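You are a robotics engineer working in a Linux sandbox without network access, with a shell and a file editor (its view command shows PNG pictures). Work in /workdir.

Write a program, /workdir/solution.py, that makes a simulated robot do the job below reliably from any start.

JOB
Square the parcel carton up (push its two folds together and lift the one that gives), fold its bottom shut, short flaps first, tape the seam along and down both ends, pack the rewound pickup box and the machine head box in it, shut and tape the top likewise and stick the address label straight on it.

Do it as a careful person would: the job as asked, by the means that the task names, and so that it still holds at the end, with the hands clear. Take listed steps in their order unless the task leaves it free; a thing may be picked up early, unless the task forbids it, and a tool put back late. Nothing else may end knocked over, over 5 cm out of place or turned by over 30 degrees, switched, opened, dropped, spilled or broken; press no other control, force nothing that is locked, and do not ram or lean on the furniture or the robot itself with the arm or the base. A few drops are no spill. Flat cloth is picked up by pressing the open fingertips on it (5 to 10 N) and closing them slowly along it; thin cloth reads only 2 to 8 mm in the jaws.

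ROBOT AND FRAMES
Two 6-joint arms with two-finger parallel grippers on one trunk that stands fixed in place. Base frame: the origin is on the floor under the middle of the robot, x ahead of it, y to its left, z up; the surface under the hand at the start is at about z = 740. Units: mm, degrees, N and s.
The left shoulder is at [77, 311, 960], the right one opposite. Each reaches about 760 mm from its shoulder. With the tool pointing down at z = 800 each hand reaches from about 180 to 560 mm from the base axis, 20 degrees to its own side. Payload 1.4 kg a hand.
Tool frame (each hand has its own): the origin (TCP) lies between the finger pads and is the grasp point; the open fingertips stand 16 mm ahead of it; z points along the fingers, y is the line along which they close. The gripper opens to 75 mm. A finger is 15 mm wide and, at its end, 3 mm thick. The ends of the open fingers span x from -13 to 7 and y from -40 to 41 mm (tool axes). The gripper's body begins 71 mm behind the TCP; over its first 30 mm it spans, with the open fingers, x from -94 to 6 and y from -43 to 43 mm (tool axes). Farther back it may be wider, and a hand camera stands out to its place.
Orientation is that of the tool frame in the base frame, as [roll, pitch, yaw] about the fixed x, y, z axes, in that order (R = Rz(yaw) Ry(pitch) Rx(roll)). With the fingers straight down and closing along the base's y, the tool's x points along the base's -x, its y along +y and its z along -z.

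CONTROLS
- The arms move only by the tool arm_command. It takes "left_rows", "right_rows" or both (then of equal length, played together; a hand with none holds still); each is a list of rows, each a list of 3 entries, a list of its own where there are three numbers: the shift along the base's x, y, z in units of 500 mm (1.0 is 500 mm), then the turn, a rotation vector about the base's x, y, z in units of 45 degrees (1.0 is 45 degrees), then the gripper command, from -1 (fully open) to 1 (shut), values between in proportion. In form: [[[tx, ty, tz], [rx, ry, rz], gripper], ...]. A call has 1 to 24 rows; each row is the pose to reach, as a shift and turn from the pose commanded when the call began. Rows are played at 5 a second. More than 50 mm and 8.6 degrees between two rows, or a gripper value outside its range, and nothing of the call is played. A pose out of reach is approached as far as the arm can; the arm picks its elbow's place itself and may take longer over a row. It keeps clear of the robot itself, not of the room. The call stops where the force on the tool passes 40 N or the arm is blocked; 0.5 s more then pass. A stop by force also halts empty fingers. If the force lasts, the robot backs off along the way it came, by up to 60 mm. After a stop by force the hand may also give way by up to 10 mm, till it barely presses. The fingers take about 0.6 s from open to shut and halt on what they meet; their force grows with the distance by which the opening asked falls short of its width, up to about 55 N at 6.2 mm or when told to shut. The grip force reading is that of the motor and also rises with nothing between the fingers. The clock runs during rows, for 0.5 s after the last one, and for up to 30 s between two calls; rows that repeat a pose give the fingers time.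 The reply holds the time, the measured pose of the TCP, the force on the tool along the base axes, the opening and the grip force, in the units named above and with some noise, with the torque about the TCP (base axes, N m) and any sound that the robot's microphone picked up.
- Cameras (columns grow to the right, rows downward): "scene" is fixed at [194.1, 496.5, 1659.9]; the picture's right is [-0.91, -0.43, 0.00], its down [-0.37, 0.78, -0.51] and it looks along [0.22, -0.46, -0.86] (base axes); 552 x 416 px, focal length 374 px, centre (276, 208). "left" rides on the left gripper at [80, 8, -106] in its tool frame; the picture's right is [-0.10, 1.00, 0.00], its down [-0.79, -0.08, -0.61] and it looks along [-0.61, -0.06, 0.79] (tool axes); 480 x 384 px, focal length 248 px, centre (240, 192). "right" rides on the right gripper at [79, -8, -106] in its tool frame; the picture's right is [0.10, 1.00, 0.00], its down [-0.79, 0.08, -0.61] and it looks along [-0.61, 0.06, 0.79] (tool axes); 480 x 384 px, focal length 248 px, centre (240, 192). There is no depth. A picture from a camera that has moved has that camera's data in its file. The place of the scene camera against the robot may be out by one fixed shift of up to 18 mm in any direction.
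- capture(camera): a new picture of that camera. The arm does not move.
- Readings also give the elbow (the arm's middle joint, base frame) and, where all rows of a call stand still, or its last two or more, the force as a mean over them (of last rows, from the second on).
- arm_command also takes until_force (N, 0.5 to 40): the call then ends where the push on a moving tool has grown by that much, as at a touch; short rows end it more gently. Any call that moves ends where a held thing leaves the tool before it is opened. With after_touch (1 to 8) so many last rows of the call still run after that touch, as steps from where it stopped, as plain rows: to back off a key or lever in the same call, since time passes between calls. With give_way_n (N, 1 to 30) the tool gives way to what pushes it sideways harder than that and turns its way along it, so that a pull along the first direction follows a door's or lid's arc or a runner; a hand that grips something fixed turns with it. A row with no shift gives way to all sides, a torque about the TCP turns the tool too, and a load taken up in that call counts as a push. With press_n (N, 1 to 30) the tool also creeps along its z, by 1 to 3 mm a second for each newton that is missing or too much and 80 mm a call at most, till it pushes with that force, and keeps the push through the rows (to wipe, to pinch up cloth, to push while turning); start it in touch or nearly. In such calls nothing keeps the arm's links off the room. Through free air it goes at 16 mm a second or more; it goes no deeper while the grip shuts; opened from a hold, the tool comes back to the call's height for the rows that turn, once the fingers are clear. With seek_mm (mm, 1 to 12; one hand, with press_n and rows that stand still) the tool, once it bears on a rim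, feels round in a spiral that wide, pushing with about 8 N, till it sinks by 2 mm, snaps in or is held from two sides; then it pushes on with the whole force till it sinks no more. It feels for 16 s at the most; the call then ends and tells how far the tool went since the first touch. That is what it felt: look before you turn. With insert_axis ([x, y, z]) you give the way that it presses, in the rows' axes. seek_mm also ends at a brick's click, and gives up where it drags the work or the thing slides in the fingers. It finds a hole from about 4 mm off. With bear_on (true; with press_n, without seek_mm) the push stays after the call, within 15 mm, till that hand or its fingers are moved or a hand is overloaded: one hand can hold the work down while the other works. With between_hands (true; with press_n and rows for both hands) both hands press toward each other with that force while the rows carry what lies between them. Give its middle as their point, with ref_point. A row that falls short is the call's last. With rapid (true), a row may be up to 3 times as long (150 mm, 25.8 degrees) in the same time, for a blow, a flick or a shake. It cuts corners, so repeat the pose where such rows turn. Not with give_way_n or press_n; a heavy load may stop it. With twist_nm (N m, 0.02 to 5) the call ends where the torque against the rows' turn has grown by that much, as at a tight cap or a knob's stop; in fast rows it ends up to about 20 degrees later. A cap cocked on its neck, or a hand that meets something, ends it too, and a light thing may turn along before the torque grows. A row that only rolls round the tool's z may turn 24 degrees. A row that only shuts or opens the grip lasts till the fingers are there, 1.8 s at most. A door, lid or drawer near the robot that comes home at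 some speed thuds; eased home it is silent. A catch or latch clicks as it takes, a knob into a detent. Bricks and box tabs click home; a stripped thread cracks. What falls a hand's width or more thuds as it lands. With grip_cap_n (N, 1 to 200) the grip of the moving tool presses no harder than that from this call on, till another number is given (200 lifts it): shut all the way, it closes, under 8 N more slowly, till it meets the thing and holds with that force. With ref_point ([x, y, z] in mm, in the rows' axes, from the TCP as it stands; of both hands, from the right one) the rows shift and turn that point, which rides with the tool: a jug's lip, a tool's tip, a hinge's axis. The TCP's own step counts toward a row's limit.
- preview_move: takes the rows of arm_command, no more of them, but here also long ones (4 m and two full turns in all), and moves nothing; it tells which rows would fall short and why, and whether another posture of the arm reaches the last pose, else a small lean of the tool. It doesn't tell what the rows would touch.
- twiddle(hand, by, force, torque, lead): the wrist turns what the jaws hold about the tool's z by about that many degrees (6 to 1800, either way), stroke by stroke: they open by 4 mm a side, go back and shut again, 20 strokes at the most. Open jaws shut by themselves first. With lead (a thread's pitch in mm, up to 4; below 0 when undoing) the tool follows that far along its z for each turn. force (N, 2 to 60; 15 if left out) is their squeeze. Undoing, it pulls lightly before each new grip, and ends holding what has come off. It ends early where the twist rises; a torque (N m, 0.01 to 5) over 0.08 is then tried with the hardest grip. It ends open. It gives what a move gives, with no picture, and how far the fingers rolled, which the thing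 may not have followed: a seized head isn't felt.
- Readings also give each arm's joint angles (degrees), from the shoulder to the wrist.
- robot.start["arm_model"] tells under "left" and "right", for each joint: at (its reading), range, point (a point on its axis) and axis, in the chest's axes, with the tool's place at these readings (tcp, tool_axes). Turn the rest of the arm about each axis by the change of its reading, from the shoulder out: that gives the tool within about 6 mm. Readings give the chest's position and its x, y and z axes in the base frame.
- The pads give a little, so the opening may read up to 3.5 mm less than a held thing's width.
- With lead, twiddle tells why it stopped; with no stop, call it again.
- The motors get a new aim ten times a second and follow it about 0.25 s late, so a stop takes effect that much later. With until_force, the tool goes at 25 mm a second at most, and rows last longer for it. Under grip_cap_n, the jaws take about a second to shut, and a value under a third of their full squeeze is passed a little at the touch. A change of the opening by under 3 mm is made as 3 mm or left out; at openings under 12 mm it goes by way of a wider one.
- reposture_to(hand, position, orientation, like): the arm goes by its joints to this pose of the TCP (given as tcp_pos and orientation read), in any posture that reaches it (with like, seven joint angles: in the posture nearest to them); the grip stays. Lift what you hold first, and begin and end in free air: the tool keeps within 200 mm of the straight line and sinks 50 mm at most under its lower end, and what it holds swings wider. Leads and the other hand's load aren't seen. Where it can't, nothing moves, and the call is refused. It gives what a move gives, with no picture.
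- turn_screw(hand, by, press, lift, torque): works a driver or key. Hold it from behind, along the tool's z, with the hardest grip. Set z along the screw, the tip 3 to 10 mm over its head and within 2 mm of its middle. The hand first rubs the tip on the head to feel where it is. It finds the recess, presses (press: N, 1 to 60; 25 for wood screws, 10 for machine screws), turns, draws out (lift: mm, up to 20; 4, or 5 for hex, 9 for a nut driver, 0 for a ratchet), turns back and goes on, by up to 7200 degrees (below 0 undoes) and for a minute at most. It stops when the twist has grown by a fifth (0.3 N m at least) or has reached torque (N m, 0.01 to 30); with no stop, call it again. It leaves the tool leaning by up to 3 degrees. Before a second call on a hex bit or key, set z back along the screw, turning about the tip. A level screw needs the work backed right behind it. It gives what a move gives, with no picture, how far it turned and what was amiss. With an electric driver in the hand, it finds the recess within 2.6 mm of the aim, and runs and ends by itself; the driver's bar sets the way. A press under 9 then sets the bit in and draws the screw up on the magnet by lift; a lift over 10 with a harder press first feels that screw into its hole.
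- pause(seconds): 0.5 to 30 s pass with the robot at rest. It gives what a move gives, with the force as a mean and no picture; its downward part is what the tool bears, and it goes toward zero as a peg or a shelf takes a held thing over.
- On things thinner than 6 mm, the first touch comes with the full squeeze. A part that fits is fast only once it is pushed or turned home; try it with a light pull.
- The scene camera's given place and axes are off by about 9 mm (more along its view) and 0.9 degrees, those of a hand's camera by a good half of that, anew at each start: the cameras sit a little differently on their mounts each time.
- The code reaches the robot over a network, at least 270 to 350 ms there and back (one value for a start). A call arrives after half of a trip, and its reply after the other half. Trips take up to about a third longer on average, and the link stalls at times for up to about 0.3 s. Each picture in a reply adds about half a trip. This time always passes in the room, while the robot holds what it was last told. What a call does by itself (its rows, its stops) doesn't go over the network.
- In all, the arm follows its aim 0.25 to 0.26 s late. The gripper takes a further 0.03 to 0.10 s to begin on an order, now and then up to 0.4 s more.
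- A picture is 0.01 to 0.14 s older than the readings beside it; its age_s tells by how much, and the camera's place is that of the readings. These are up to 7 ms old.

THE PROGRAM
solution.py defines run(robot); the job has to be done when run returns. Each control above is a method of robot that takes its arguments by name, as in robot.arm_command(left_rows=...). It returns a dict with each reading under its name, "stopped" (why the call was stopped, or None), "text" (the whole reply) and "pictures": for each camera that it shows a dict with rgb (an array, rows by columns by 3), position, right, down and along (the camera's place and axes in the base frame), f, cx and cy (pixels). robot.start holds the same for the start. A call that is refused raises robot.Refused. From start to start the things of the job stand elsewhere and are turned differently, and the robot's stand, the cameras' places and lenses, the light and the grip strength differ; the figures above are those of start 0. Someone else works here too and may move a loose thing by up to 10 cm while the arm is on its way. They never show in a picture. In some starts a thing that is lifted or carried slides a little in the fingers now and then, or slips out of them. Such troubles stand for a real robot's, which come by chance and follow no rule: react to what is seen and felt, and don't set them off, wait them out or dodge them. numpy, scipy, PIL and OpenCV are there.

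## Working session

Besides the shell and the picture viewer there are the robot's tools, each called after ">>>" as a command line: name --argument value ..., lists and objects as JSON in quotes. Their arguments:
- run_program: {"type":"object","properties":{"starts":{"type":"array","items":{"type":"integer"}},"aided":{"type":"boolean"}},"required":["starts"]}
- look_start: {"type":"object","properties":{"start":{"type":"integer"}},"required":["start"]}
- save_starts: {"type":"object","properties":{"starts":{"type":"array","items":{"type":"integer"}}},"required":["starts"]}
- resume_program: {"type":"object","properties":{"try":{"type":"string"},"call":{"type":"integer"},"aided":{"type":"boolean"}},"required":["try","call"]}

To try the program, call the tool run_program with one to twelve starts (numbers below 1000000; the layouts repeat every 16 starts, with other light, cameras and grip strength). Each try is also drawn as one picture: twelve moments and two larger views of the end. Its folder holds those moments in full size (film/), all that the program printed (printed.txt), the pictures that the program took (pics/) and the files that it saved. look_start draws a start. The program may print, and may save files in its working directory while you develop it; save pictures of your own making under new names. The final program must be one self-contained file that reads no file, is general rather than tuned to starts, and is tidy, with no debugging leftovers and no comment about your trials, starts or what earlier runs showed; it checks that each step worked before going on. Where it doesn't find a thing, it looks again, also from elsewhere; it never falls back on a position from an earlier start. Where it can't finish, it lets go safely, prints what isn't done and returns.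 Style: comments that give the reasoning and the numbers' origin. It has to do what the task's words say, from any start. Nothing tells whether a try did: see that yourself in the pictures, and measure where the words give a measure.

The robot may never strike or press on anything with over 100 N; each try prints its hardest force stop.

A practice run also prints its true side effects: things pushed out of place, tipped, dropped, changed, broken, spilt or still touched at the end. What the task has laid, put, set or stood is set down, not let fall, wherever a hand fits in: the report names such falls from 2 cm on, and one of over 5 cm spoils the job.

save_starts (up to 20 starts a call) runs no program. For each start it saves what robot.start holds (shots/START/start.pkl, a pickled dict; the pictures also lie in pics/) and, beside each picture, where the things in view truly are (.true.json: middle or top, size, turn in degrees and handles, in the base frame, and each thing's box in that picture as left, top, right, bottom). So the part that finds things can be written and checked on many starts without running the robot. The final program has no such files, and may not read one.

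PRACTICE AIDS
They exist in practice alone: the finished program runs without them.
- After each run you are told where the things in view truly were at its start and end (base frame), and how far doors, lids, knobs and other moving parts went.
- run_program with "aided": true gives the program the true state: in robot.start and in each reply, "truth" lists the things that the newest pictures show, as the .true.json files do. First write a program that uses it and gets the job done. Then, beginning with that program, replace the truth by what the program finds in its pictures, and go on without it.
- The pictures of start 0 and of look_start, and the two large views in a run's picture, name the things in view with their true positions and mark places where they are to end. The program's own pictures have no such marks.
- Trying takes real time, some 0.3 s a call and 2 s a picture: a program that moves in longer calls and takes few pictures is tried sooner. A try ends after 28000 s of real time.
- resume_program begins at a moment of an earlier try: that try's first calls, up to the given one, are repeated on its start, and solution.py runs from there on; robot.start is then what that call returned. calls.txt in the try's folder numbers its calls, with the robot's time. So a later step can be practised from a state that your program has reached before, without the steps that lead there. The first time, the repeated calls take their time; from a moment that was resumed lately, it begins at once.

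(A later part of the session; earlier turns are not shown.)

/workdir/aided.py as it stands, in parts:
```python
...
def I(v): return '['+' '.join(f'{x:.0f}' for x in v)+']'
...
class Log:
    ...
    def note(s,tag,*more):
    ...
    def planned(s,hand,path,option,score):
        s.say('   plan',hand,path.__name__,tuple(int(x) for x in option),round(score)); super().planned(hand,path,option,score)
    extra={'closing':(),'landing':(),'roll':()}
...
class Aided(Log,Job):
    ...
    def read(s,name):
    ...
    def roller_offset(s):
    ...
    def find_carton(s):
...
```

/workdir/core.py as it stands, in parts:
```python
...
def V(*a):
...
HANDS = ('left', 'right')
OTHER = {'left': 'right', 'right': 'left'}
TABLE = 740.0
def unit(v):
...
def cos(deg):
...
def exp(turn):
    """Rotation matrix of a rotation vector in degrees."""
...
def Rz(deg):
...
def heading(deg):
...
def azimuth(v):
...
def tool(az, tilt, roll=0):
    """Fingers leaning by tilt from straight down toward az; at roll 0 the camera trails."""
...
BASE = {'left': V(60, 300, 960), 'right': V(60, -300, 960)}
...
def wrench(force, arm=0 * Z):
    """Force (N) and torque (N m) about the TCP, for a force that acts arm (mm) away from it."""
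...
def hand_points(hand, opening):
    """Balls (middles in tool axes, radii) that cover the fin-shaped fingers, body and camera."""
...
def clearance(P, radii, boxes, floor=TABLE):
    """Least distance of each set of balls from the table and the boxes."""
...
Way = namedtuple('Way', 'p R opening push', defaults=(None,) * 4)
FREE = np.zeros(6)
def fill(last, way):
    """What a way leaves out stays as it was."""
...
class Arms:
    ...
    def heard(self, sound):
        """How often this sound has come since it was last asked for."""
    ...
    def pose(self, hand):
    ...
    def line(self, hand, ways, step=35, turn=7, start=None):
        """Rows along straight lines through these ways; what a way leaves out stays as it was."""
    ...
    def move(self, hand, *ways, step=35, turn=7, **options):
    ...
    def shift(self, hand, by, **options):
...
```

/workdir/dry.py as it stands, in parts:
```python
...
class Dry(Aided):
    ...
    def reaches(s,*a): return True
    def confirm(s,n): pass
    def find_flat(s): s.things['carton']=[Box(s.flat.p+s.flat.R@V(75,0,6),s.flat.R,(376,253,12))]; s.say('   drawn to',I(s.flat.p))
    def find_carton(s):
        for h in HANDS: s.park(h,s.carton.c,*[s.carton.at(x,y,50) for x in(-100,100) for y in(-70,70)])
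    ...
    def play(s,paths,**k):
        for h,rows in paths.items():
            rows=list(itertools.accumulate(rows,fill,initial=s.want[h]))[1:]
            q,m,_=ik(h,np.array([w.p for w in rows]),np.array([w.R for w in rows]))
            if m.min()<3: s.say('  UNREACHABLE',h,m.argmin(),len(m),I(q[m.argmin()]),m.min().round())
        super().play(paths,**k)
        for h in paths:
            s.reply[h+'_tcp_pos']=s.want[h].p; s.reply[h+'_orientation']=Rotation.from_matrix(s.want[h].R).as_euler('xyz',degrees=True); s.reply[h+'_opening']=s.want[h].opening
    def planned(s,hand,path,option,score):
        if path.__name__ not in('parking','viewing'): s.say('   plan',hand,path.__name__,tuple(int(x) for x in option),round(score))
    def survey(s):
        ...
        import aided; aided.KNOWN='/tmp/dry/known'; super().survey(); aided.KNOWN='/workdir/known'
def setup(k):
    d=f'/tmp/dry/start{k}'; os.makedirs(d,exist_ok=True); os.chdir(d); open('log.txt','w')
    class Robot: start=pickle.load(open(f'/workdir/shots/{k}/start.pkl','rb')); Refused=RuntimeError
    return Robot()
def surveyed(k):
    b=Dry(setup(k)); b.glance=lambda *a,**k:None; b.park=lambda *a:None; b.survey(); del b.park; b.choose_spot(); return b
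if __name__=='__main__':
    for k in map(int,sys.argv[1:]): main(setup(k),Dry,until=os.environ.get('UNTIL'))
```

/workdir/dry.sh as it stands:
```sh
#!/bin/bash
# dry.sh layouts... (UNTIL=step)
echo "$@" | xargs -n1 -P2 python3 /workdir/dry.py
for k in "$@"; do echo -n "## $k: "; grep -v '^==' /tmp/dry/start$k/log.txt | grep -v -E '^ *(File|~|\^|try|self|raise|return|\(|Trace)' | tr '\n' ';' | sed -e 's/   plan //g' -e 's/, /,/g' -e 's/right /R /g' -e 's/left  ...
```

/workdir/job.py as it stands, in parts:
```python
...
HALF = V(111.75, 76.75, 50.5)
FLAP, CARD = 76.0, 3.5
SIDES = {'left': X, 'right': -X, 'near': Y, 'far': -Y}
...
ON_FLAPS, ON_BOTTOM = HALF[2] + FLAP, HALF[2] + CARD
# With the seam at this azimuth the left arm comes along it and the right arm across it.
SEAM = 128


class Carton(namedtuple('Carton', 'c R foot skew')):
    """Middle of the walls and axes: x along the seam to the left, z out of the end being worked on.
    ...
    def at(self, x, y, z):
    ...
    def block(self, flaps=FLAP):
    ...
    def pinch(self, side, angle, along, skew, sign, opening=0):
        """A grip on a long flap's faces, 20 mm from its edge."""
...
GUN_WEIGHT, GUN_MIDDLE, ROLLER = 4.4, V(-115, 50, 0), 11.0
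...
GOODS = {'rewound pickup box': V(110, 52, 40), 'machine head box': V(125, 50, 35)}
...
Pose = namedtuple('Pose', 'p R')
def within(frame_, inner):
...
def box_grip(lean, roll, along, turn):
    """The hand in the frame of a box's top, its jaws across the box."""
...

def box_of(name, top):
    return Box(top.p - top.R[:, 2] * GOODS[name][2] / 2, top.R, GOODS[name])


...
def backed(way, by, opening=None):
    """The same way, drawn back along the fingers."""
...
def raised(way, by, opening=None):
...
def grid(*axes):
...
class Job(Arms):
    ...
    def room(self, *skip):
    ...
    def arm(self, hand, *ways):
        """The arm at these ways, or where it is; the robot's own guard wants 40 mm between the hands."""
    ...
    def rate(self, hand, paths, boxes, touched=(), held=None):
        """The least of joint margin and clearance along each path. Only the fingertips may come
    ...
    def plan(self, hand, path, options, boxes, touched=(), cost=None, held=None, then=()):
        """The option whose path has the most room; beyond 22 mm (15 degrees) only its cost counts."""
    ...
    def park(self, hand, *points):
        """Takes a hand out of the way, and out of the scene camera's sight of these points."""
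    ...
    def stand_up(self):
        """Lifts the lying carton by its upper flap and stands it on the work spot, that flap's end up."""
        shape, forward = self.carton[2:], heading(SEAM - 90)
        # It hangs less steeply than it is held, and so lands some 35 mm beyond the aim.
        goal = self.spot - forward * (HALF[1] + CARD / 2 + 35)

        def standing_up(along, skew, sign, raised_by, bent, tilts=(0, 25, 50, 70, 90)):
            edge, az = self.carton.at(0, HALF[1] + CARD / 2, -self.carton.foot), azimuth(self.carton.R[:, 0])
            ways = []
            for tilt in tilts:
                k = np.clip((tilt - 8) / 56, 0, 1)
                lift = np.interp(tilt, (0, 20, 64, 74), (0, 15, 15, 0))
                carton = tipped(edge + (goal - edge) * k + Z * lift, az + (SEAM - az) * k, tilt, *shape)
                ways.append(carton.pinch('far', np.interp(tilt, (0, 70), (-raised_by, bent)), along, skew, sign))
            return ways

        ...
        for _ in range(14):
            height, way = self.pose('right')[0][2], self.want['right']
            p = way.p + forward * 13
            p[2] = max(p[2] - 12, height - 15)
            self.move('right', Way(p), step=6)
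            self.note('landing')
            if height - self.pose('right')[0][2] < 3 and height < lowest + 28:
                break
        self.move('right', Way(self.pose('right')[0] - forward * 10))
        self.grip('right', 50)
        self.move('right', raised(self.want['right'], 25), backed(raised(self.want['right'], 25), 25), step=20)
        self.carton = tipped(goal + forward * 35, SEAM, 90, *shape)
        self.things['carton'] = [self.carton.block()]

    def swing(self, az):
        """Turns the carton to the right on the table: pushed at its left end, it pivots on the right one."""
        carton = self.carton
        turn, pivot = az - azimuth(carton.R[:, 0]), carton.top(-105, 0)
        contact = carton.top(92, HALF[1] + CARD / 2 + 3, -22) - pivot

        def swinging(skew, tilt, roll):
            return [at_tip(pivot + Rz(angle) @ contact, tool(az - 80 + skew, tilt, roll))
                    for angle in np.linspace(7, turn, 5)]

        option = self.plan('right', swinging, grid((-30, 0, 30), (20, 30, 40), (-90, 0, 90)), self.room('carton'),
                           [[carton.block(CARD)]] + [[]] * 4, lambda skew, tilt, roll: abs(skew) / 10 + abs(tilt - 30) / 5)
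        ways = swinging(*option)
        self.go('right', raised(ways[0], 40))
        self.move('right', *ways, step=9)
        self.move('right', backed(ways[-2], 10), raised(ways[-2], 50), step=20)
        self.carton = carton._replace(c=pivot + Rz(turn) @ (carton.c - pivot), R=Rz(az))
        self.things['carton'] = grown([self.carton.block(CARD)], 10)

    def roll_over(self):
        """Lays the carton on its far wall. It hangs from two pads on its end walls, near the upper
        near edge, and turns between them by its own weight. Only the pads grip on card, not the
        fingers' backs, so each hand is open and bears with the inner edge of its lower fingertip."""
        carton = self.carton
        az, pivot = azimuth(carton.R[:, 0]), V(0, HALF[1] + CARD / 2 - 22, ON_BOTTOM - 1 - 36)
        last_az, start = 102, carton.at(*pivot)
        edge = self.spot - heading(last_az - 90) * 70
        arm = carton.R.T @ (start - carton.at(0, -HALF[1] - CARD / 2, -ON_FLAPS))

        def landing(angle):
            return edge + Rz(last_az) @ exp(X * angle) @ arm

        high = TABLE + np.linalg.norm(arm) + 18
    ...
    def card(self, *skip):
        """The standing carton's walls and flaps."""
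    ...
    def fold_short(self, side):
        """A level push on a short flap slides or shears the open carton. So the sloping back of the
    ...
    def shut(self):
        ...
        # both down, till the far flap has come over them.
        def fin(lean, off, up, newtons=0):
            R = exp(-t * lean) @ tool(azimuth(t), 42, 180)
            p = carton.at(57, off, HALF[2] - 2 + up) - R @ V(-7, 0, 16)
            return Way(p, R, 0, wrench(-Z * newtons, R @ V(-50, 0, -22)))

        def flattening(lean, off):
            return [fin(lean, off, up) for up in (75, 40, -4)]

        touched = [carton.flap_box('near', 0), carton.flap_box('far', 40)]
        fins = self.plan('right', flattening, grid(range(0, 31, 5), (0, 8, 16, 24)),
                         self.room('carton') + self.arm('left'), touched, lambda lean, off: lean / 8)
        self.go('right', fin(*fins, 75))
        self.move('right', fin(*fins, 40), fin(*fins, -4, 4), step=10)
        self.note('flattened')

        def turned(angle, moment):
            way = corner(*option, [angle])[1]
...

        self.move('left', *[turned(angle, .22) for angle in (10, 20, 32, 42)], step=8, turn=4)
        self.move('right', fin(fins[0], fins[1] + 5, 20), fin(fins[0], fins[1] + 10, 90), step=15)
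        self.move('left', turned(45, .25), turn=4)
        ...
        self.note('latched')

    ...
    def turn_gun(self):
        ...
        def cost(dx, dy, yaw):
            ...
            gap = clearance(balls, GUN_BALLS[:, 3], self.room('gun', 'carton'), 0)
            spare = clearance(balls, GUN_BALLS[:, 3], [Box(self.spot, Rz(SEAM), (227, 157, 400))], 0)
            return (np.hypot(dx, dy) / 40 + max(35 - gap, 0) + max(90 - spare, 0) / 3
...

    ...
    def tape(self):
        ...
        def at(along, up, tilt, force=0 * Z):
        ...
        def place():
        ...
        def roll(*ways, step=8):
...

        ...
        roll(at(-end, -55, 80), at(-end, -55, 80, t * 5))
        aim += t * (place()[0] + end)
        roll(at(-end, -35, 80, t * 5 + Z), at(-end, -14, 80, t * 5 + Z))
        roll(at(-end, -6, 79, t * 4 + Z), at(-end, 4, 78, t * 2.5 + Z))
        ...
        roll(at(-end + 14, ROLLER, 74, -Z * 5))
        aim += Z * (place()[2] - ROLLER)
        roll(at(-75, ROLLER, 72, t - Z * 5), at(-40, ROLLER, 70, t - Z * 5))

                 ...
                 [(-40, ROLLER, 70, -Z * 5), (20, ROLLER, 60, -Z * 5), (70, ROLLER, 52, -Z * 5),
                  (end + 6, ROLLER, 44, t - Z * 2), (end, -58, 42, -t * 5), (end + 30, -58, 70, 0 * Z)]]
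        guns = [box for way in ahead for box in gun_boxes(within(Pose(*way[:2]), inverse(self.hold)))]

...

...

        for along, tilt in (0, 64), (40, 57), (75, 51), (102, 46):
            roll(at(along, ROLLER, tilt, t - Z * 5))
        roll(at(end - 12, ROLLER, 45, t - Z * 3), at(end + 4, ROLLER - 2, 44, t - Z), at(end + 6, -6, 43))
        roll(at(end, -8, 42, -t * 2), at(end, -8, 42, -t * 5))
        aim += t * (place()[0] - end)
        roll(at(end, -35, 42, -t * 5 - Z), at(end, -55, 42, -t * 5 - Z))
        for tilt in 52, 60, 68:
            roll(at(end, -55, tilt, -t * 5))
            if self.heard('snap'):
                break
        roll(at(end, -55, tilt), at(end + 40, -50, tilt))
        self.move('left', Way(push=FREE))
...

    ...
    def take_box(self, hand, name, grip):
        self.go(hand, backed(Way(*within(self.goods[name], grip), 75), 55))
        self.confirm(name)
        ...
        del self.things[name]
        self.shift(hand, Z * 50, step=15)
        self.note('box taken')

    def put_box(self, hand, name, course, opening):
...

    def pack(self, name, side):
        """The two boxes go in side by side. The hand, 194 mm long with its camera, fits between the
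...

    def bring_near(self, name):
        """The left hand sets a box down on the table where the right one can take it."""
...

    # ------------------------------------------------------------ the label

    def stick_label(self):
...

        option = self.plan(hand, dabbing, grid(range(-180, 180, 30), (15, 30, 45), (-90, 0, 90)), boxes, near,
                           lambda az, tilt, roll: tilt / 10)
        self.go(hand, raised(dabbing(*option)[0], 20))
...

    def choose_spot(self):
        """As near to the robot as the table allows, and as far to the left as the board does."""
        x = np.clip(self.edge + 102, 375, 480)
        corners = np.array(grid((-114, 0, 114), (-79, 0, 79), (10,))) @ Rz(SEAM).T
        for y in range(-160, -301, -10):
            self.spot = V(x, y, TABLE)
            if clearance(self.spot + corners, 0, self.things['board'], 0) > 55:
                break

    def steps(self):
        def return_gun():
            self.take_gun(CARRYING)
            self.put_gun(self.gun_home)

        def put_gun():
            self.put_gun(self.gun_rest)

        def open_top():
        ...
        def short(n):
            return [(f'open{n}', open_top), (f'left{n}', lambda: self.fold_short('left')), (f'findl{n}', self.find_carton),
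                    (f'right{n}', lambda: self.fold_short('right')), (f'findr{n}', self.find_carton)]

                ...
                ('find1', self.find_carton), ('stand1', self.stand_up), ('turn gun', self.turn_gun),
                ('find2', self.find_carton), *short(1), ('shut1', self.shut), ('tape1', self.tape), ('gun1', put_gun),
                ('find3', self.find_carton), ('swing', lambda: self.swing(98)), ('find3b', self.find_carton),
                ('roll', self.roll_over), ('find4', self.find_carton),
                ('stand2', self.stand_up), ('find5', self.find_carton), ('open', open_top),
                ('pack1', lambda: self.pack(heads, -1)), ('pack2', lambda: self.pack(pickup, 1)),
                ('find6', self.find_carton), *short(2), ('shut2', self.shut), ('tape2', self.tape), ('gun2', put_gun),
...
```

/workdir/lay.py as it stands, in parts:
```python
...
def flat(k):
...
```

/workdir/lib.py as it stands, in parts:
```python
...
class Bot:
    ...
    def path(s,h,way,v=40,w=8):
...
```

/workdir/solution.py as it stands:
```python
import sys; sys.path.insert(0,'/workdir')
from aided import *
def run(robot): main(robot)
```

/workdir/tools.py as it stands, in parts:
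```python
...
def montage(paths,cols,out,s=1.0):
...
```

```bash
cd /workdir; python3 - <<'E'
s=open('job.py').read()
a=s.index("    def pack(self, name, side):"); b=s.index("    def bring_near(self, name):")
s=s[:a]+'''    def pack(self, name, off):
        """The two boxes go in side by side. The hand, 194 mm long with its camera, fits between the
        short flaps best when it leans by 16 degrees; it may also lean toward the middle, off the wall."""
        carton, size = self.carton, GOODS[name]

        def taking(turn):
            way = Way(*within(self.goods[name], box_grip(16, 180, 0, turn)), 75)
            return [backed(way, 55), way, raised(way, 50)]

        def course(turn, end, lean):
            return [Pose(carton.at(24 * cos(end), off * k, size[2] + CARD + 5 - HALF[2] + up),
                         carton.R @ exp(X * lean * k) @ Rz(end - turn))
                    for up, k in [(184, .3), (125, .45), (62, 1), (0, 1)]]

        def packing(turn, *option):
            return [Way(*within(box, box_grip(16, 180, 0, turn)), 60) for box in course(turn, *option)]

        self.things['carton'] = self.card()
        if self.rate('right', [taking(0), taking(180)], self.room(name)).max() < 8:
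            self.bring_near(name)
        self.park('left', carton.c, self.goods[name].p)
        turn, = self.plan('right', taking, [(0,), (180,)], self.room(name))
        option = self.plan('right', packing, grid([turn], (0, 180), range(-20, 9, 4)),
                           self.room('carton', *GOODS), self.card())
        self.take_box('right', name, box_grip(16, 180, 0, turn))
        self.put_box('right', name, course(*option), size[1] + 10)

'''+s[b:]
s=s.replace("self.pack(heads, -1)","self.pack(heads, -30)").replace("self.pack(pickup, 1)","self.pack(pickup, 23)")
s=s.replace("(15, 30, 45), (-90, 0, 90)), boxes, near,","(15, 30, 45), (-90, 0, 90)),\n                           boxes + self.arm(OTHER[hand]), near,")
# taping
s=s.replace('''        aim += t * (place()[0] + end)
''','''        wall = t * (place()[0] + end)
        aim += wall
''').replace('''        aim += Z * (place()[2] - ROLLER)
''','''        aim += Z * (place()[2] - ROLLER) - wall * .7
''')
s=s.replace("(end + 6, ROLLER, 44, t - Z * 2), (end, -58, 42, -t * 5)","(end + 6, ROLLER, 42, t - Z * 2), (end, -55, 37, -t * 5)")
s=s.replace("(75, 51), (102, 46):","(75, 50), (100, 44):")
s=s.replace("roll(at(end - 12, ROLLER, 45, t - Z * 3), at(end + 4, ROLLER - 2, 44, t - Z), at(end + 6, -6, 43))","roll(at(end - 12, ROLLER, 42, t - Z * 3), at(end + 4, ROLLER - 2, 40, t - Z), at(end + 6, -6, 38))")
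s=s.replace("roll(at(end, -8, 42, -t * 2), at(end, -8, 42, -t * 5))","roll(at(end, -6, 37, -t * 2), at(end, -6, 37, -t * 5))")
s=s.replace("roll(at(end, -35, 42, -t * 5 - Z), at(end, -55, 42, -t * 5 - Z))\n        for tilt in 52, 60, 68:\n            roll(at(end, -55, tilt, -t * 5))","roll(at(end, -30, 37, -t * 5 - Z), at(end, -50, 37, -t * 5 - Z))\n        self.heard('snap')\n        for tilt in 46, 53, 60, 68:\n            roll(at(end, -50, tilt, -t * 5))")
s=s.replace("roll(at(end, -55, tilt), at(end + 40, -50, tilt))","roll(at(end, -50, tilt), at(end + 40, -50, tilt))")
open('job.py','w').write(s)
s=open('dry.py').read()
s=s.replace("    def confirm(s,n): pass\n","    def confirm(s,n): pass\n    def roller_offset(s): return V(0,0,0)\n")
s=s.replace("if path.__name__ not in('parking','viewing'):","if path.__name__ not in('parking','viewing') and score<int(os.environ.get('SC',14)):")
open('dry.py','w').write(s)
E
time W=700 ./dry.sh 0 1 2 3 4 5 6 7 8 9 10 11 12 13 14 15
```

```text
failed in pack2
failed in pack1
failed in pack1
failed in pack1
failed in pack2
failed in pack1
failed in label
failed in pack1
## 0:    drawn to [459 -122 740];L pushing (6,-6,-90,-30) 14;R flattening (20,0) 4;L bringing (0,180,15,-25,180) 5;R taking (180,) 9;R packing (180,180,-20) 6;L bringing (10,180,30,-25,180) 0;U;U;U;U;U;U;R taking (180,) 6;R packing (180,180,0) 1;R flattening (20,0) 5;R labelling (-105,70,-90,-1,0) 2;U;U;U;U;U;

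## 1: R camming (-22,-15,30,-40) 9;R flattening (30,0) -6;U;U;U;U;R rolling (-50,-90) 12;U;U;L bringing (0,180,15,0,180) 5;R taking (180,) -14;R packing (180,180,-20) 6;R taking (180,) -14;R packing (180,180,4) 3;R camming (-22,-15,30,-30) 10;R flattening (20,0) 5;L labelling (0,45,90,1,180) -21;U;U;U;U;U;U;L dabbing (-90,45,90) 9;

## 2:    drawn to [399 -199 740];R flattening (20,0) 3;U;L bringing (89,0,-15,0,0) 14;R packing (180,180,-20) 6;R packing (0,180,0) 1;R flattening (20,0) 5;R labelling (-15,45,-90,1,180) 10;

## 3: R stand (0,-15,-1,44,0) 10;R flattening (20,0) 4;R packing (180,180,-20) 6;R packing (0,180,0) 1;,line 951,in <lambda>;job.Trouble: the R hand finds no free way;;

## 4: R pushing (6,6,90,-10) -2;U;U;U;U;U;U;U;U;R flattening (20,0) 4;L bringing (1,180,15,0,180) 11;R taking (180,) 14;R packing (180,180,-20) 6; recent call last):;job.Trouble: the R hand finds no free way;;

## 5: R flattening (20,0) 4;L bringing (0,180,15,-25,180) 13;R taking (180,) 9;R packing (180,180,-20) 6;R taking (180,) 8;R packing (180,180,0) 1;R flattening (20,0) 5;

## 6: R flattening (20,0) 4;R taking (180,) 3;R packing (180,180,-20) 6;U;R packing (180,180,0) 1;R flattening (20,0) 5;

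## 7: R flattening (20,0) 4;L bringing (7,0,15,0,0) 14;R packing (0,180,-20) 6;k;job.Trouble: the R hand finds no free way;;

## 8:    drawn to [470 -217 740];U;U;U;U;U;R flattening (20,24) -1;U;U;U;U;U;U;U;U;U;U;U;U;L bringing (2,0,42,-25,0) -7;U;U;U;U;R packing (0,180,-20) 6;R packing (0,180,0) 1;R flattening (20,0) 5;U;U;U;U;U;U;

## 9: U;U;U;U;U;U;U;U;U;U;R flattening (25,0) 0;U;U;U;U;U;U;U;U;U;U;U;U;U;L bringing (3,0,0,0,0) -4;U;U;U;U;U;U;U;U;R taking (0,) -3;R packing (0,180,-20) 6;k;job.Trouble: the R hand finds no free way;;

## 10: U;R flattening (20,0) 4;L bringing (5,180,15,0,180) 14;R taking (180,) 6;R packing (180,180,-20) 6;k;job.Trouble: the R hand finds no free way;;

## 11: L pushing (6,-12,-90,-10) 9;R flattening (20,0) 4;L bringing (0,180,15,0,0) -5;U;U;U;U;U;U;U;U;R taking (180,) 7;R packing (180,180,-20) 6;L bringing (1,0,15,0,0) 8;R packing (0,180,0) 1;,line 951,in <lambda>;job.Trouble: the R hand finds no free way;;

## 12: R camming (-22,-15,30,-30) 10;R flattening (30,0) -3;U;U;U;U;U;U;L bringing (20,180,15,0,180) 14;R packing (180,180,-20) 6;R packing (0,180,4) 3;R camming (-14,-15,0,0) 6;R flattening (5,16) 4;U;U;U;

## 13:    drawn to [452 -21 740];R flattening (25,0) -1;U;U;U;U;U;U;U;U;U;U;U;R packing (0,180,-20) 6;L bringing (4,0,-15,-25,0) -15;U;U;U;U;U;R taking (0,) 10;R packing (0,180,0) 1;R flattening (20,0) 5;L labelling (60,70,90,1,180) 13;job.Trouble: the L hand finds no free way;;

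## 14: R flattening (20,0) 3;L bringing (1,180,15,0,0) -22;U;U;U;U;U;U;U;U;R taking (180,) 3;R packing (180,180,-20) 6;U;U;L bringing (5,0,0,0,0) -22;U;U;U;U;U;U;U;U;R taking (0,) 14;R packing (0,180,0) 1;R flattening (20,0) 5;

## 15: R flattening (20,0) 4;L bringing (7,0,0,0,0) -26;U;U;U;U;U;R packing (0,180,-20) 6;k;job.Trouble: the R hand finds no free way;;

real	7m32.533s
user	11m47.031s
sys	0m13.940s
```

```bash
cd /workdir; cat > t.py <<'E'
from dry import *
from PIL import Image,ImageDraw
from tools import montage
ims=[]
for k in range(16):
    b=surveyed(k); im=Image.new('RGB',(400,250),'white'); D=ImageDraw.Draw(im)
    f=lambda p:(200-(p[1]+70)*.28,245-(p[0]-50)*.28)
    def poly(box,col):
        D.polygon([f(box.c+box.R@(V(*c)*box.size/2)) for c in[(-1,-1,0),(1,-1,0),(1,1,0),(-1,1,0)]],outline=col)
    for n,bs in b.things.items():
        for x in bs: poly(x,{'carton':'brown','gun':'red','rewound pickup box':'purple','machine head box':'orange'}.get(n,'gray'))
    poly(Box(b.spot,Rz(SEAM),V(227,157,1)),'blue'); D.line([f((b.edge,600)),f((b.edge,-800))],fill='green')
    for h in HANDS:
        x,y=f(BASE[h]); r=535*.28; D.ellipse([x-r,y-r,x+r,y+r],outline='lightblue'); D.ellipse([x-3,y-3,x+3,y+3],fill='black')
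    D.text((3,3),str(k),fill='black'); ims.append(im)
    print(k,'edge',b.edge,'spot',I(b.spot[:2]),'flat',I(b.flat.p[:2]),round(azimuth(b.flat.R[:,0])),*[I(g.p[:2]) for g in b.goods.values()],'label',I(b.label.p[:2]),round(azimuth(b.label.R[:,0])),'gun' if 'size' in b.truth['red tape gun'] else 'guess',I(b.truth['red tape gun']['centre'][:2]))
montage(ims,4,'/workdir/v/a.png',1)
E
python3 t.py
```

```text
0 edge 273 spot [375 -170] flat [520 -142] -108 [609 105] [600 195] label [450 135] -174 gun [528 -529]
1 edge 213 spot [375 -280] flat [400 -219] -83 [526 109] [473 182] label [374 55] -144 guess [433 -609]
2 edge 200 spot [375 -190] flat [431 -222] -125 [447 72] [537 66] label [502 223] 86 guess [420 -612]
3 edge 193 spot [375 -160] flat [375 -42] -99 [441 300] [458 211] label [602 283] 10 gun [434 -450]
4 edge 253 spot [375 -160] flat [458 -96] -78 [414 144] [498 176] label [401 305] 111 gun [441 -420]
5 edge 257 spot [375 -160] flat [462 -134] -86 [504 95] [531 181] label [370 186] 162 guess [477 -524]
6 edge 177 spot [375 -160] flat [381 -53] -95 [420 296] [429 206] label [579 266] 6 guess [397 -443]
7 edge 263 spot [375 -160] flat [463 -60] -76 [531 327] [519 238] label [679 261] -8 guess [483 -450]
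8 edge 357 spot [459 -160] flat [553 -251] -112 [594 130] [635 50] label [752 162] 28 guess [577 -641]
9 edge 373 spot [475 -160] flat [550 -177] -94 [479 205] [455 118] label [617 121] -15 guess [593 -567]
10 edge 200 spot [375 -160] flat [404 -72] -86 [610 256] [561 332] label [456 210] -147 guess [420 -462]
11 edge 243 spot [375 -160] flat [462 -127] -110 [510 299] [421 311] label [445 152] -98 guess [463 -517]
12 edge 193 spot [375 -270] flat [388 -240] -90 [421 -23] [490 36] label [354 124] 131 gun [428 -630]
13 edge 367 spot [469 -160] flat [492 -21] -90 [606 382] [516 382] label [561 227] -90 guess [587 -411]
14 edge 257 spot [375 -180] flat [409 -158] -106 [482 269] [393 271] label [435 115] -91 guess [477 -548]
15 edge 283 spot [385 -160] flat [468 -90] -68 [516 191] [604 175] label [588 335] 80 guess [503 -480]
```

View /workdir/v/a.png

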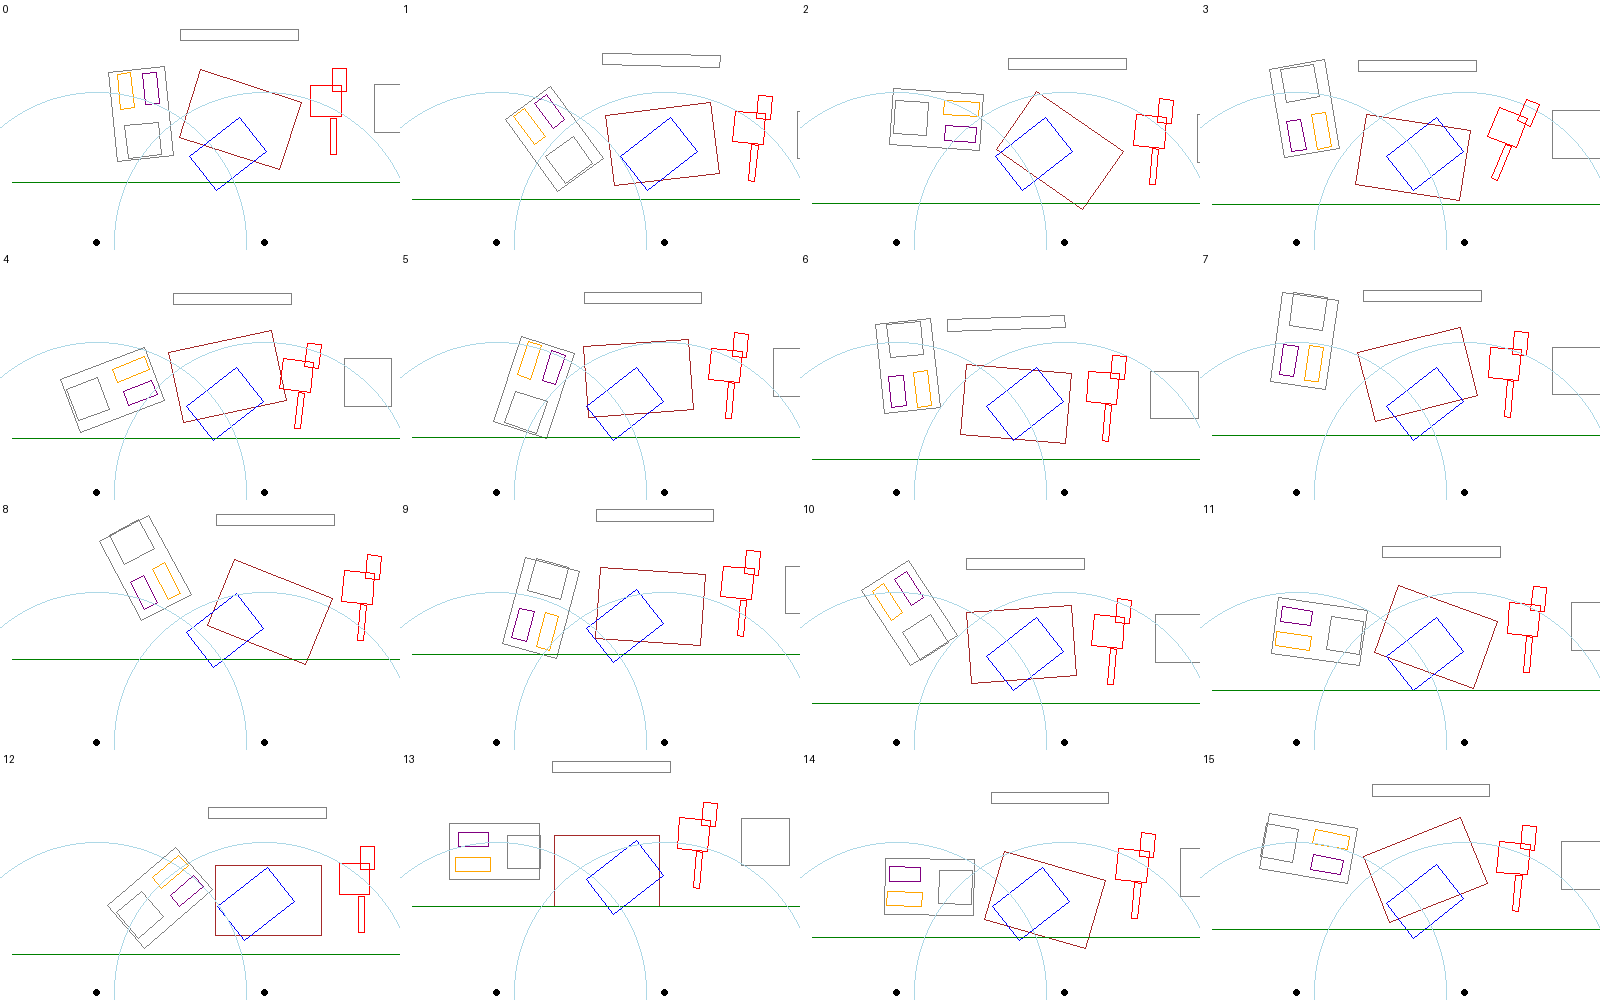

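```bash
cd /workdir; for k in 1 2 4 8 9 12 13; do echo "## $k"; grep -v -E '^ *(File|~|\^|try|self|raise|return|\(|Trace)' /tmp/dry/start$k/log.txt | awk '/^==/{st=$2;next} /UNREACH/{ if(st!=last){printf "%s: %s ", st, $2; for(i=5;i<=NF;i++)printf "%s ",$i; print ""}; last=st}' ; done
```

```text
## 1
## 2
## 4
## 8
## 9
## 12
## 13
```

```bash
cd /workdir; sed -i 's/def surveyed(k):\n//' dry.py; python3 - <<'E'
s=open('dry.py').read()
s=s.replace("def setup(k):\n    d=f'/tmp/dry/start{k}'","def setup(k,root='dry'):\n    d=f'/tmp/{root}/start{k}'").replace("Dry(setup(k)); b.glance","Dry(setup(k,'dry2')); b.glance")
open('dry.py','w').write(s)
E
cat > t.py <<'E'
from dry import *
import multiprocessing as mp
class M(Dry):
    def say(s,*a): pass
    def go(s,hand,way,*k): s.play({hand:[fill(s.want[hand],way)._replace(push=FREE)]})
    def park(s,hand,*p): s.play({hand:[Way(BASE[hand]+heading(50 if hand=='left' else -50)*215+Z*10,tool(50 if hand=='left' else -50,0),75,FREE)]})
    def planned(s,hand,path,option,score): s.out[path.__name__[:4]+hand[0]]=min(score,s.out.get(path.__name__[:4]+hand[0],99))
    def play(s,paths,**k):
        for h,rows in paths.items():
            rows=list(itertools.accumulate(rows,fill,initial=s.want[h]))[1:]
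            m=ik(h,np.array([w.p for w in rows]),np.array([w.R for w in rows]))[1].min(); s.out['IK'+s.step+h[0]]=min(m,s.out.get('IK'+s.step+h[0],99)); s.want[h]=rows[-1]
            s.reply[h+'_tcp_pos']=s.want[h].p; s.reply[h+'_orientation']=Rotation.from_matrix(s.want[h].R).as_euler('xyz',degrees=True)
    def take_gun(s,g): s.hold=g
    def exerted(s,*a): return 0*Z
def f(a):
    foot,x,y,az=a; b=M(setup(3,'dry2')); b.reply=dict(b.reply); b.things={}; b.out={}; b.carton=Carton(V(x,y,TABLE+foot),Rz(az),foot,0); b.flaps=dict.fromkeys(SIDES,0); b.step='p'
    b.park('left'); b.park('right')
    for b.step,g in ('S',lambda:(b.fold_short('left'),b.fold_short('right'))),('H',b.shut),('T',b.tape): g()
    return ' '.join(f"{k.replace('IK','')}={v:.0f}" for k,v in b.out.items() if v<(8 if 'IK' in k else 12) and not(k=='flatr' and v>2.5))
if __name__=='__main__':
  with mp.Pool(2) as P:
    for foot in ON_FLAPS,ON_BOTTOM:
      for az in 128,:
        for x in 350,390,430,470:
            ys=(-80,-130,-180,-230,-280)
            print(int(foot),az,x,' | '.join(f'{y}: {r}' for y,r in zip(ys,P.map(f,[(foot,x,y,az) for y in ys]))),flush=True)
E
time python3 t.py
```

```text
126 128 350 -80:  | -130:  | -180: Hr=6 | -230: Hr=-2 | -280: cammr=4 Sr=3 flatr=-2 Hr=-6
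126 128 390 -80:  | -130:  | -180: Hr=3 | -230: Sr=4 flatr=-1 Hr=-1 | -280: cammr=4 Sr=3 flatr=-5 Hr=-7
126 128 430 -80:  | -130: Hr=6 | -180: flatr=2 Hr=-1 | -230: cammr=12 Sr=6 flatr=-3 Hr=-5 | -280: cammr=10 Sr=6 flatr=-10 Hr=-10
126 128 470 -80: Hr=4 Tl=5 presl=8 | -130: flatr=1 Hr=-2 | -180: flatr=-0 Hr=-3 | -230: flatr=-5 Hr=-7 | -280: cammr=10 Sr=7 flatr=-19 Hr=-16 Tl=3
54 128 350 -80:  | -130:  | -180:  | -230:  | -280: cammr=4 Sr=3 Hr=7
54 128 390 -80:  | -130:  | -180:  | -230:  | -280: cammr=4 Sr=3 Hr=4
54 128 430 -80:  | -130:  | -180:  | -230: cammr=12 Sr=8 Hr=7 | -280: cammr=10 Sr=6 Hr=-1
54 128 470 -80: Sr=8 | -130:  | -180: Hr=7 | -230: cammr=11 Sr=8 Hr=0 | -280: cammr=10 Sr=7 flatr=-1 Hr=-3
real	2m51.750s
user	4m20.577s
sys	0m4.256s
```

```bash
cd /workdir; sed -i 's/for az in 128,:/for az in 104,116:/; s/for x in 350,390,430,470:/for x in 370,420,470:/' t.py; time python3 t.py
```

```text
126 104 370 -80: Sr=6 Tr=-7 Tl=-0 presl=-0 | -130: Tl=-0 presl=-0 | -180: Tl=-0 presl=-0 | -230: Tl=-0 presl=-0 | -280: Tl=-0 presl=-0
126 104 420 -80: Tr=-3 Tl=-1 presl=-1 | -130: Tl=-0 presl=-0 | -180: Tl=-0 presl=-0 | -230: Tl=-0 presl=-0 | -280: Tl=-0 presl=-0
126 104 470 -80: Tr=-6 Tl=-0 presl=-0 | -130: Hr=7 Tl=-0 presl=-0 | -180: Hr=7 Tl=-0 presl=-0 | -230: Tl=-0 presl=-0 | -280: Hl=-3 Tl=-5 presl=-0
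126 116 370 -80: Tl=-0 presl=-0 | -130: Tl=4 presl=5 | -180:  | -230:  | -280: Sr=5 Hr=-0
126 116 420 -80: Hr=5 Tl=-0 presl=-0 | -130: Tl=-0 presl=-0 | -180: presl=11 | -230: Sr=8 Hr=6 presl=11 | -280: flatr=1 Hr=-2
126 116 470 -80: Hr=2 Tl=-0 presl=-0 | -130: Tl=-0 presl=-0 | -180: Tl=-0 presl=-0 | -230: Hr=1 Tl=7 presl=10 | -280: Hl=6 flatr=-0 Hr=-3 Tl=2 presl=7
54 104 370 -80: Tr=7 Tl=-0 presl=-0 | -130: Tl=-0 presl=-0 | -180: Tl=-0 presl=-0 | -230: Tl=-0 presl=-0 | -280: Tl=-0 presl=-0
54 104 420 -80: Tl=-0 presl=-1 | -130: Tl=-0 presl=-0 | -180: Tl=-0 presl=-0 | -230: Tl=-0 presl=-0 | -280: Tl=-0 presl=-0
54 104 470 -80: Tl=-0 presl=-1 | -130: Tl=-0 presl=-0 | -180: Tl=-0 presl=-0 | -230: Tl=-0 presl=-0 | -280: Hl=6 Tl=-0 presl=-0
54 116 370 -80: presl=8 | -130:  | -180:  | -230:  | -280: 
54 116 420 -80: Tl=-0 presl=-1 | -130: Tl=-0 presl=-0 | -180: presl=9 | -230:  | -280: 
54 116 470 -80: Tl=-0 presl=-0 | -130: Tl=-0 presl=-0 | -180: Tl=-0 presl=-0 | -230: Tl=3 presl=5 | -280: Hr=8 Tl=7 presl=10
real	4m26.133s
user	6m24.004s
sys	0m11.002s
```

```bash
cd /workdir; python3 - <<'E'
s=open('job.py').read()
# ---- seam azimuth per spot
s=s.replace('''# With the seam at this azimuth the left arm comes along it and the right arm across it.
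SEAM = 128
''','')
s=s.replace("heading(SEAM - 90)","heading(self.seam - 90)").replace("az + (SEAM - az) * k","az + (self.seam - az) * k").replace("Rz(SEAM), (227","Rz(self.seam), (227")
a=s.index("    def choose_spot(self):"); b=s.index("    def steps(self):")
s=s[:a]+'''    def choose_spot(self):
        """Both arms work best on a carton near the robot, its seam about toward the left shoulder.
        It must stand on the table, clear of the board, with room for the gun at its left end."""
        def seam(x, y):
            return azimuth(BASE['left'] - V(x, y, 0)) - 4

        def cost(x, y):
            outline = V(x, y, TABLE + 10) + np.array(grid((-114, 0, 114), (-79, 0, 79), (0,))) @ Rz(seam(x, y)).T
            nose = V(x, y, TABLE + 40) + heading(seam(x, y)) * 150
            tight = (max(32 - clearance(outline, 0, self.things['board'], 0), 0)
                     + max(55 - clearance(np.vstack([nose, outline]), 0, self.things['feeder'], 0), 0))
            return np.hypot(x - 157, y) + 10 * tight

        x, y = min(grid(max(self.edge + 92, 360) + V(0, 15, 30), range(-300, -119, 10)), key=lambda o: cost(*o))
        self.spot, self.seam = V(x, y, TABLE), seam(x, y)

'''+s[b:]
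# ---- fin with yaw
s=s.replace('''        def fin(lean, off, up, newtons=0):
            R = exp(-t * lean) @ tool(azimuth(t), 42, 180)
            p = carton.at(57, off, HALF[2] - 2 + up) - R @ V(-7, 0, 16)''','''        def fin(yaw, lean, off, up, newtons=0):
            along = Rz(yaw) @ t
            R = exp(-along * lean) @ tool(azimuth(along), 42, 180)
            p = carton.at(0, off, HALF[2] - 2 + up) + along * 57 - R @ V(-7, 0, 16)''')
s=s.replace('''        def flattening(lean, off):
            return [fin(lean, off, up) for up in (75, 40, -4)]''','''        def flattening(*option):
            return [fin(*option, up) for up in (75, 40, -4)]''')
s=s.replace("grid(range(0, 31, 5), (0, 8, 16, 24)),\n                         self.room('carton') + self.arm('left'), touched, lambda lean, off: lean / 8)","grid(range(-24, 13, 6), range(0, 31, 5), range(-8, 25, 4)),\n                         self.room('carton') + self.arm('left'), touched, lambda yaw, lean, off: abs(yaw) / 8 + lean / 8)")
s=s.replace("self.move('right', fin(fins[0], fins[1] + 5, 20), fin(fins[0], fins[1] + 10, 90), step=15)","self.move('right', fin(*fins[:2], fins[2] + 5, 20), fin(*fins[:2], fins[2] + 10, 75), step=15)")
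# ---- stand up with drag
s=s.replace('''        # It hangs less steeply than it is held, and so lands some 35 mm beyond the aim.
        goal = self.spot - forward * (HALF[1] + CARD / 2 + 35)
''','''        # With its flaps open below, it hangs less steeply than it is held, and lands beyond the aim.
        goal = self.spot - forward * (HALF[1] + CARD / 2 + self.carton.foot - ON_BOTTOM)
''')
a=s.index("        self.move('right', Way(self.pose('right')[0] - forward * 10))"); b=s.index("    def swing(self, az):")
s=s[:a]+'''        self.move('right', Way(self.pose('right')[0] - forward * 10))
        self.drag(self.on_spot().pinch('far', option[4], *option[:3]))

    def on_spot(self):
        return self.carton._replace(c=self.spot + Z * self.carton.foot, R=Rz(self.seam))

    def drag(self, goal):
        """Slides the carton by the pinched flap, lifted a little so that it can't tip, and lets go."""
        here = self.want['right']
        goal = Way(V(*goal.p[:2], here.p[2]), goal.R, 0, FREE)
        lift = wrench(Z * 1.5 + unit(goal.p - here.p) * .7)
        self.move('right', *[raised(way, 6)._replace(push=lift) for way in (here, goal)], goal, goal, step=10, turn=3)
        self.note('dragged')
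        self.grip('right', 50)
        self.move('right', raised(self.want['right'], 25), backed(raised(self.want['right'], 25), 25), step=20)
        self.carton = self.on_spot()
        self.things['carton'] = [self.carton.block()]

    def bring_to_spot(self):
        """Puts the open carton right if it stands too far off for the arms."""
        def dragging(side, skew, sign):
            ways = [carton.pinch(side, 0, 0, skew, sign) for carton in (self.carton, self.on_spot())]
            return [raised(ways[0], 45, 60), *ways, raised(ways[1], 45, 60)]

        for _ in range(2):
            off = self.carton.c - self.on_spot().c
            if np.linalg.norm(off) < 28 and abs(azimuth(self.carton.R[:, 0]) - self.seam - 1) < 6:
                return
            option = self.plan('right', dragging, grid(('near', 'far'), range(-45, 46, 15), (1, -1)), self.room('carton'),
                               cost=lambda side, skew, sign: abs(skew) / 15)
            self.go('right', dragging(*option)[0])
            self.confirm('carton')
            self.move('right', dragging(*option)[1]._replace(opening=60), step=15)
            self.grip('right', 0)
            self.drag(dragging(*option)[2])
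            self.find_carton()

'''+s[b:]
s=s.replace("('find2', self.find_carton), *short(1)","('find2', self.find_carton), ('place1', self.bring_to_spot), *short(1)")
s=s.replace("('find5', self.find_carton), ('open', open_top)","('find5', self.find_carton), ('place2', self.bring_to_spot), ('open', open_top)")
s=s.replace("(f'findr{n}', self.find_carton)]","(f'findr{n}', self.find_carton),\n                    (f'placer{n}', self.bring_to_spot)]")
# ---- packing
a=s.index("    def pack(self, name, off):"); b=s.index("    # ------------------------------------------------------------ the label")
s=s[:a]+'''    def rate_taking(self, hand, boxes, grip, room):
        ways = [Way(*within(box, box_grip(*grip)), 75) for box in boxes]
        return self.rate(hand, [[backed(way, 40), way, raised(way, 30)] for way in ways], room)

    def pack(self, name, off):
        """The two boxes go in side by side. The hand, 194 mm long with its camera, must keep between
        the short flaps; it may lean toward the middle, off the long wall."""
        carton, size = self.carton, GOODS[name]

        def course(lean, roll, along, turn, end, tip):
            grip = box_grip(lean, roll, along, turn)
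            P, radii = hand_points('right', 60)
            x = (grip.p + P @ grip.R.T)[:, 0]
            middle = (max(size[0] / 2, (x + radii).max()) + min(-size[0] / 2, (x - radii).min())) / 2
            return [Pose(carton.at(-middle * cos(end), off * k, size[2] + CARD + 5 - HALF[2] + up),
                         carton.R @ exp(X * tip * k) @ Rz(end))
                    for up, k in [(184, .3), (125, .45), (62, 1), (0, 1)]]

        def packing(*option):
            return [Way(*within(box, box_grip(*option[:4])), 60) for box in course(*option)]

        def ease(grip):
            return self.rate_taking('right', [self.goods[name]], grip, self.room(name))[0]

        self.things['carton'] = self.card()
        if max(map(ease, PACKING_GRIPS)) < 10:
            self.bring_near(name)
        self.park('left', carton.c, self.goods[name].p)
        eases = {grip: min(ease(grip), 16) - 2 * (grip[1] == 0) for grip in PACKING_GRIPS}
        options = [(*grip, *rest) for grip in PACKING_GRIPS for rest in grid((0, 180), range(-20, 9, 4))]
        option = self.plan('right', packing, options, self.room('carton', *GOODS), self.card(),
                           lambda *option: -4 * eases[option[:4]])
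        self.planned('right', ease, option, eases[option[:4]])
        self.take_box('right', name, box_grip(*option[:4]))
        self.put_box('right', name, course(*option), size[1] + 10)

    def bring_near(self, name):
        """The left hand sets a box down on the table where the right one can take it."""
        size, room = GOODS[name], self.room(name)
        outline = np.array(grid((-.55, 0, .55), (-.85, .85), (-.9,))) * size
        places = [Pose(V(x, y, TABLE + size[2]), Rz(yaw)) for x, y, yaw in
                  grid(np.arange(self.edge + 25, 640, 15), range(-200, 161, 15), range(0, 360, 15))]
        corners = np.array([box.p + outline @ box.R.T for box in places])
        free = (clearance(corners, 0, room, 0) > 5) & (corners[..., 0].min(1) > self.edge - 25)
        places = list(itertools.compress(places, free))
        ease = np.max([self.rate_taking('right', places, grip, room) for grip in PACKING_GRIPS], 0)
        good = np.flatnonzero(ease > min(ease.max(), 22) - 12)
        good = np.random.default_rng(0).permutation(good)[:900]
        places, ease = [places[i] for i in good], ease[good]

        def best_place(grip):
            lean, _, along, _ = grip
            score = np.minimum(self.rate_taking('left', [self.goods[name]], grip, room), ease)
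            if score.max() > 0:
                score = np.minimum(score, self.rate_taking('left', places, grip, room))
            merit = np.minimum(score, 22) + .02 * score - abs(lean) / 10 - abs(along) / 10
            return merit.max(), merit.argmax(), grip

        merit, place, grip = max(map(best_place, grid((-15, 0, 15, 28, 40), (0,), (0, -25), (0, 180))))
        place = places[place]
        self.planned('left', best_place, (*place.p[:2], azimuth(place.R[:, 0]), *grip), merit)
        self.park('right', self.carton.c, place.p)
        self.take_box('left', name, box_grip(*grip))
        self.put_box('left', name, [Pose(place.p + Z * 30, place.R), place], 75)

'''+s[b:]
s=s.replace('''def box_of(name, top):''','''# Grips with which the hand, seen from above, is short enough for the carton.
PACKING_GRIPS = [(*grip, turn) for grip in [(16, 180, 0), (30, 0, 15)] for turn in (0, 180)]


def box_of(name, top):''')
s=s.replace("self.go(hand, backed(Way(*within(self.goods[name], grip), 75), 55))","self.go(hand, backed(Way(*within(self.goods[name], grip), 75), 40))").replace("self.shift(hand, Z * 50, step=15)\n        self.note('box taken')","self.shift(hand, Z * 30, step=15)\n        self.note('box taken')")
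open('job.py','w').write(s)
s=open('dry.py').read()
s=s.replace("tuple(int(x) for x in option)","tuple(x if isinstance(x,str) else int(x) for x in option)")
open('dry.py','w').write(s)
s=open('aided.py').read()
s=s.replace("tuple(int(x) for x in option)","tuple(x if isinstance(x,str) else int(x) for x in option)")
open('aided.py','w').write(s)
E
cat > t.py <<'E'
from dry import *
import multiprocessing as mp
def f(k):
    b=surveyed(k); out=[f'{k} {I(b.spot[:2])} {b.seam:.0f}']; t0=time.process_time()
    b.say=lambda *a:out.append(' '.join(map(str,a)).strip().replace(', ',','))
    b.planned=lambda hand,path,option,score: path.__name__!='parking' and out.append(f"{path.__name__[:4]}{tuple(int(x) for x in option) if path.__name__!='ease' else ''}={score:.0f}".replace(' ',''))
    b.carton=Carton(b.spot+Z*ON_BOTTOM,Rz(b.seam),ON_BOTTOM,0); b.flaps=dict.fromkeys(SIDES,0); b.things['carton']=b.card()
    try:
        for h in HANDS: b.park(h,b.carton.c)
        pickup,heads=GOODS; b.pack(heads,-30); b.pack(pickup,23)
    except Trouble as e: out.append(str(e))
    return ' '.join(out)[:330]+f' {time.process_time()-t0:.0f}s'
if __name__=='__main__':
    with mp.Pool(2) as P:
        for r in P.imap(f,map(int,sys.argv[1:])): print(r,flush=True)
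E
time python3 t.py 0 1 2 3 4 5 6 7 8 9 10 11 12 13 14 15
```

```text
0 [365 -150] 120 best(493,-50,119,15,0,-25,180)=5 pack(30,0,15,0,180,-20)=11 ease=14 best(613,-170,29,28,0,0,180)=-3 the left hand finds no free way 17s
1 [360 -240] 115 best(553,-35,-135,-15,0,0,0)=-3 UNREACHABLE left 25 26 [-27 32 106 36 13 117] 1.0 UNREACHABLE left 3 4 [-26 38 106 29 13 119] -1.0 UNREACHABLE left 0 3 [-26 38 106 29 13 119] -1.0 UNREACHABLE left 0 2 [-26 36 106 31 13 119] -1.0 UNREACHABLE left 0 35 [-27 32 104 37 13 118] -0.0 UNREACHABLE left 2 4 [-42 84 14 82 13s
2 [360 -170] 119 best(315,160,-105,-15,0,0,0)=12 pack(30,0,15,180,0,-20)=11 ease=14 pack(30,0,15,0,180,4)=4 ease=14 22s
3 [360 -120] 122 best(263,145,59,0,0,0,0)=15 pack(30,0,15,0,180,-20)=11 ease=14 best(263,160,-90,0,0,0,0)=20 pack(30,0,15,180,180,4)=4 ease=14 the right hand finds no free way 52s
4 [360 -120] 122 best(278,145,90,0,0,0,180)=15 pack(30,0,15,0,180,-20)=11 ease=14 the right hand finds no free way 21s
5 [360 -120] 122 best(522,-35,150,15,0,-25,180)=-2 UNREACHABLE left 25 26 [-36 74 26 64 2 -6] 2.0 UNREACHABLE left 0 2 [-36 74 26 64 2 -6] 2.0 UNREACHABLE left 0 4 [-36 74 30 60 2 -6] 3.0 UNREACHABLE left 3 4 [-36 74 26 64 2 -6] 2.0 UNREACHABLE left 0 1 [-36 74 26 64 2 -6] 2.0 UNREACHABLE left 0 32 [-35 72 29 65 2 -6] 2.0 pack(3 11s
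6 [360 -120] 122 best(457,85,0,0,0,0,0)=15 pack(30,0,15,0,180,-20)=11 ease=14 best(292,145,-105,0,0,0,0)=20 pack(30,0,15,180,180,4)=4 ease=14 the right hand finds no free way 41s
7 [360 -120] 122 best(348,160,-135,0,0,0,0)=14 pack(30,0,15,180,0,-20)=11 ease=14 best(393,145,45,0,0,-25,0)=18 pack(30,0,15,0,180,4)=4 ease=14 the right hand finds no free way 44s
8 [449 -120] 129 best(412,100,-135,40,0,-25,0)=-15 the left hand finds no free way 23s
9 [465 -120] 130 best(503,-125,75,0,0,0,0)=-0 the left hand finds no free way 12s
10 [360 -120] 122 UNREACHABLE right 0 14 [39 11 83 85 0 38] 3.0 best(285,115,-120,15,0,0,180)=13 pack(30,0,15,180,0,-20)=11 ease=14 best(285,100,59,15,0,-25,180)=3 pack(30,0,15,0,180,4)=4 ease=14 24s
11 [360 -120] 122 best(283,145,75,0,0,0,0)=15 pack(30,0,15,0,180,-20)=11 ease=14 best(283,160,90,0,0,0,180)=20 pack(30,0,15,0,180,4)=4 ease=14 17s
12 [360 -250] 115 best(248,-50,90,15,0,0,180)=13 pack(16,180,0,180,0,-20)=6 ease=16 pack(30,0,15,0,180,8)=5 ease=14 9s
13 [459 -120] 130 best(392,160,90,0,0,0,180)=14 pack(30,0,15,0,180,-20)=11 ease=12 best(422,145,29,-15,0,0,0)=-15 UNREACHABLE left 34 35 [-1 80 14 86 15 88] 0.0 UNREACHABLE left 3 4 [-0 85 14 82 15 90] -6.0 UNREACHABLE left 0 3 [-0 85 14 82 15 90] -6.0 UNREACHABLE left 1 2 [-0 81 14 85 15 90] -8.0 the left hand finds no free way 22s
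14 [360 -170] 119 best(282,160,-90,0,0,0,0)=14 pack(30,0,15,180,0,-20)=11 ease=12 the right hand finds no free way 20s
15 [375 -120] 123 best(593,-200,-120,0,0,0,0)=-24 UNREACHABLE left 38 39 [-8 79 14 87 -0 -88] 0.0 UNREACHABLE left 3 4 [-8 83 14 83 -0 -88] -13.0 UNREACHABLE left 0 3 [-8 83 14 83 -0 -88] -13.0 UNREACHABLE left 1 2 [-8 80 14 86 -0 -88] -15.0 the left hand finds no free way 11s
real	3m45.236s
user	5m56.390s
sys	0m3.045s
```

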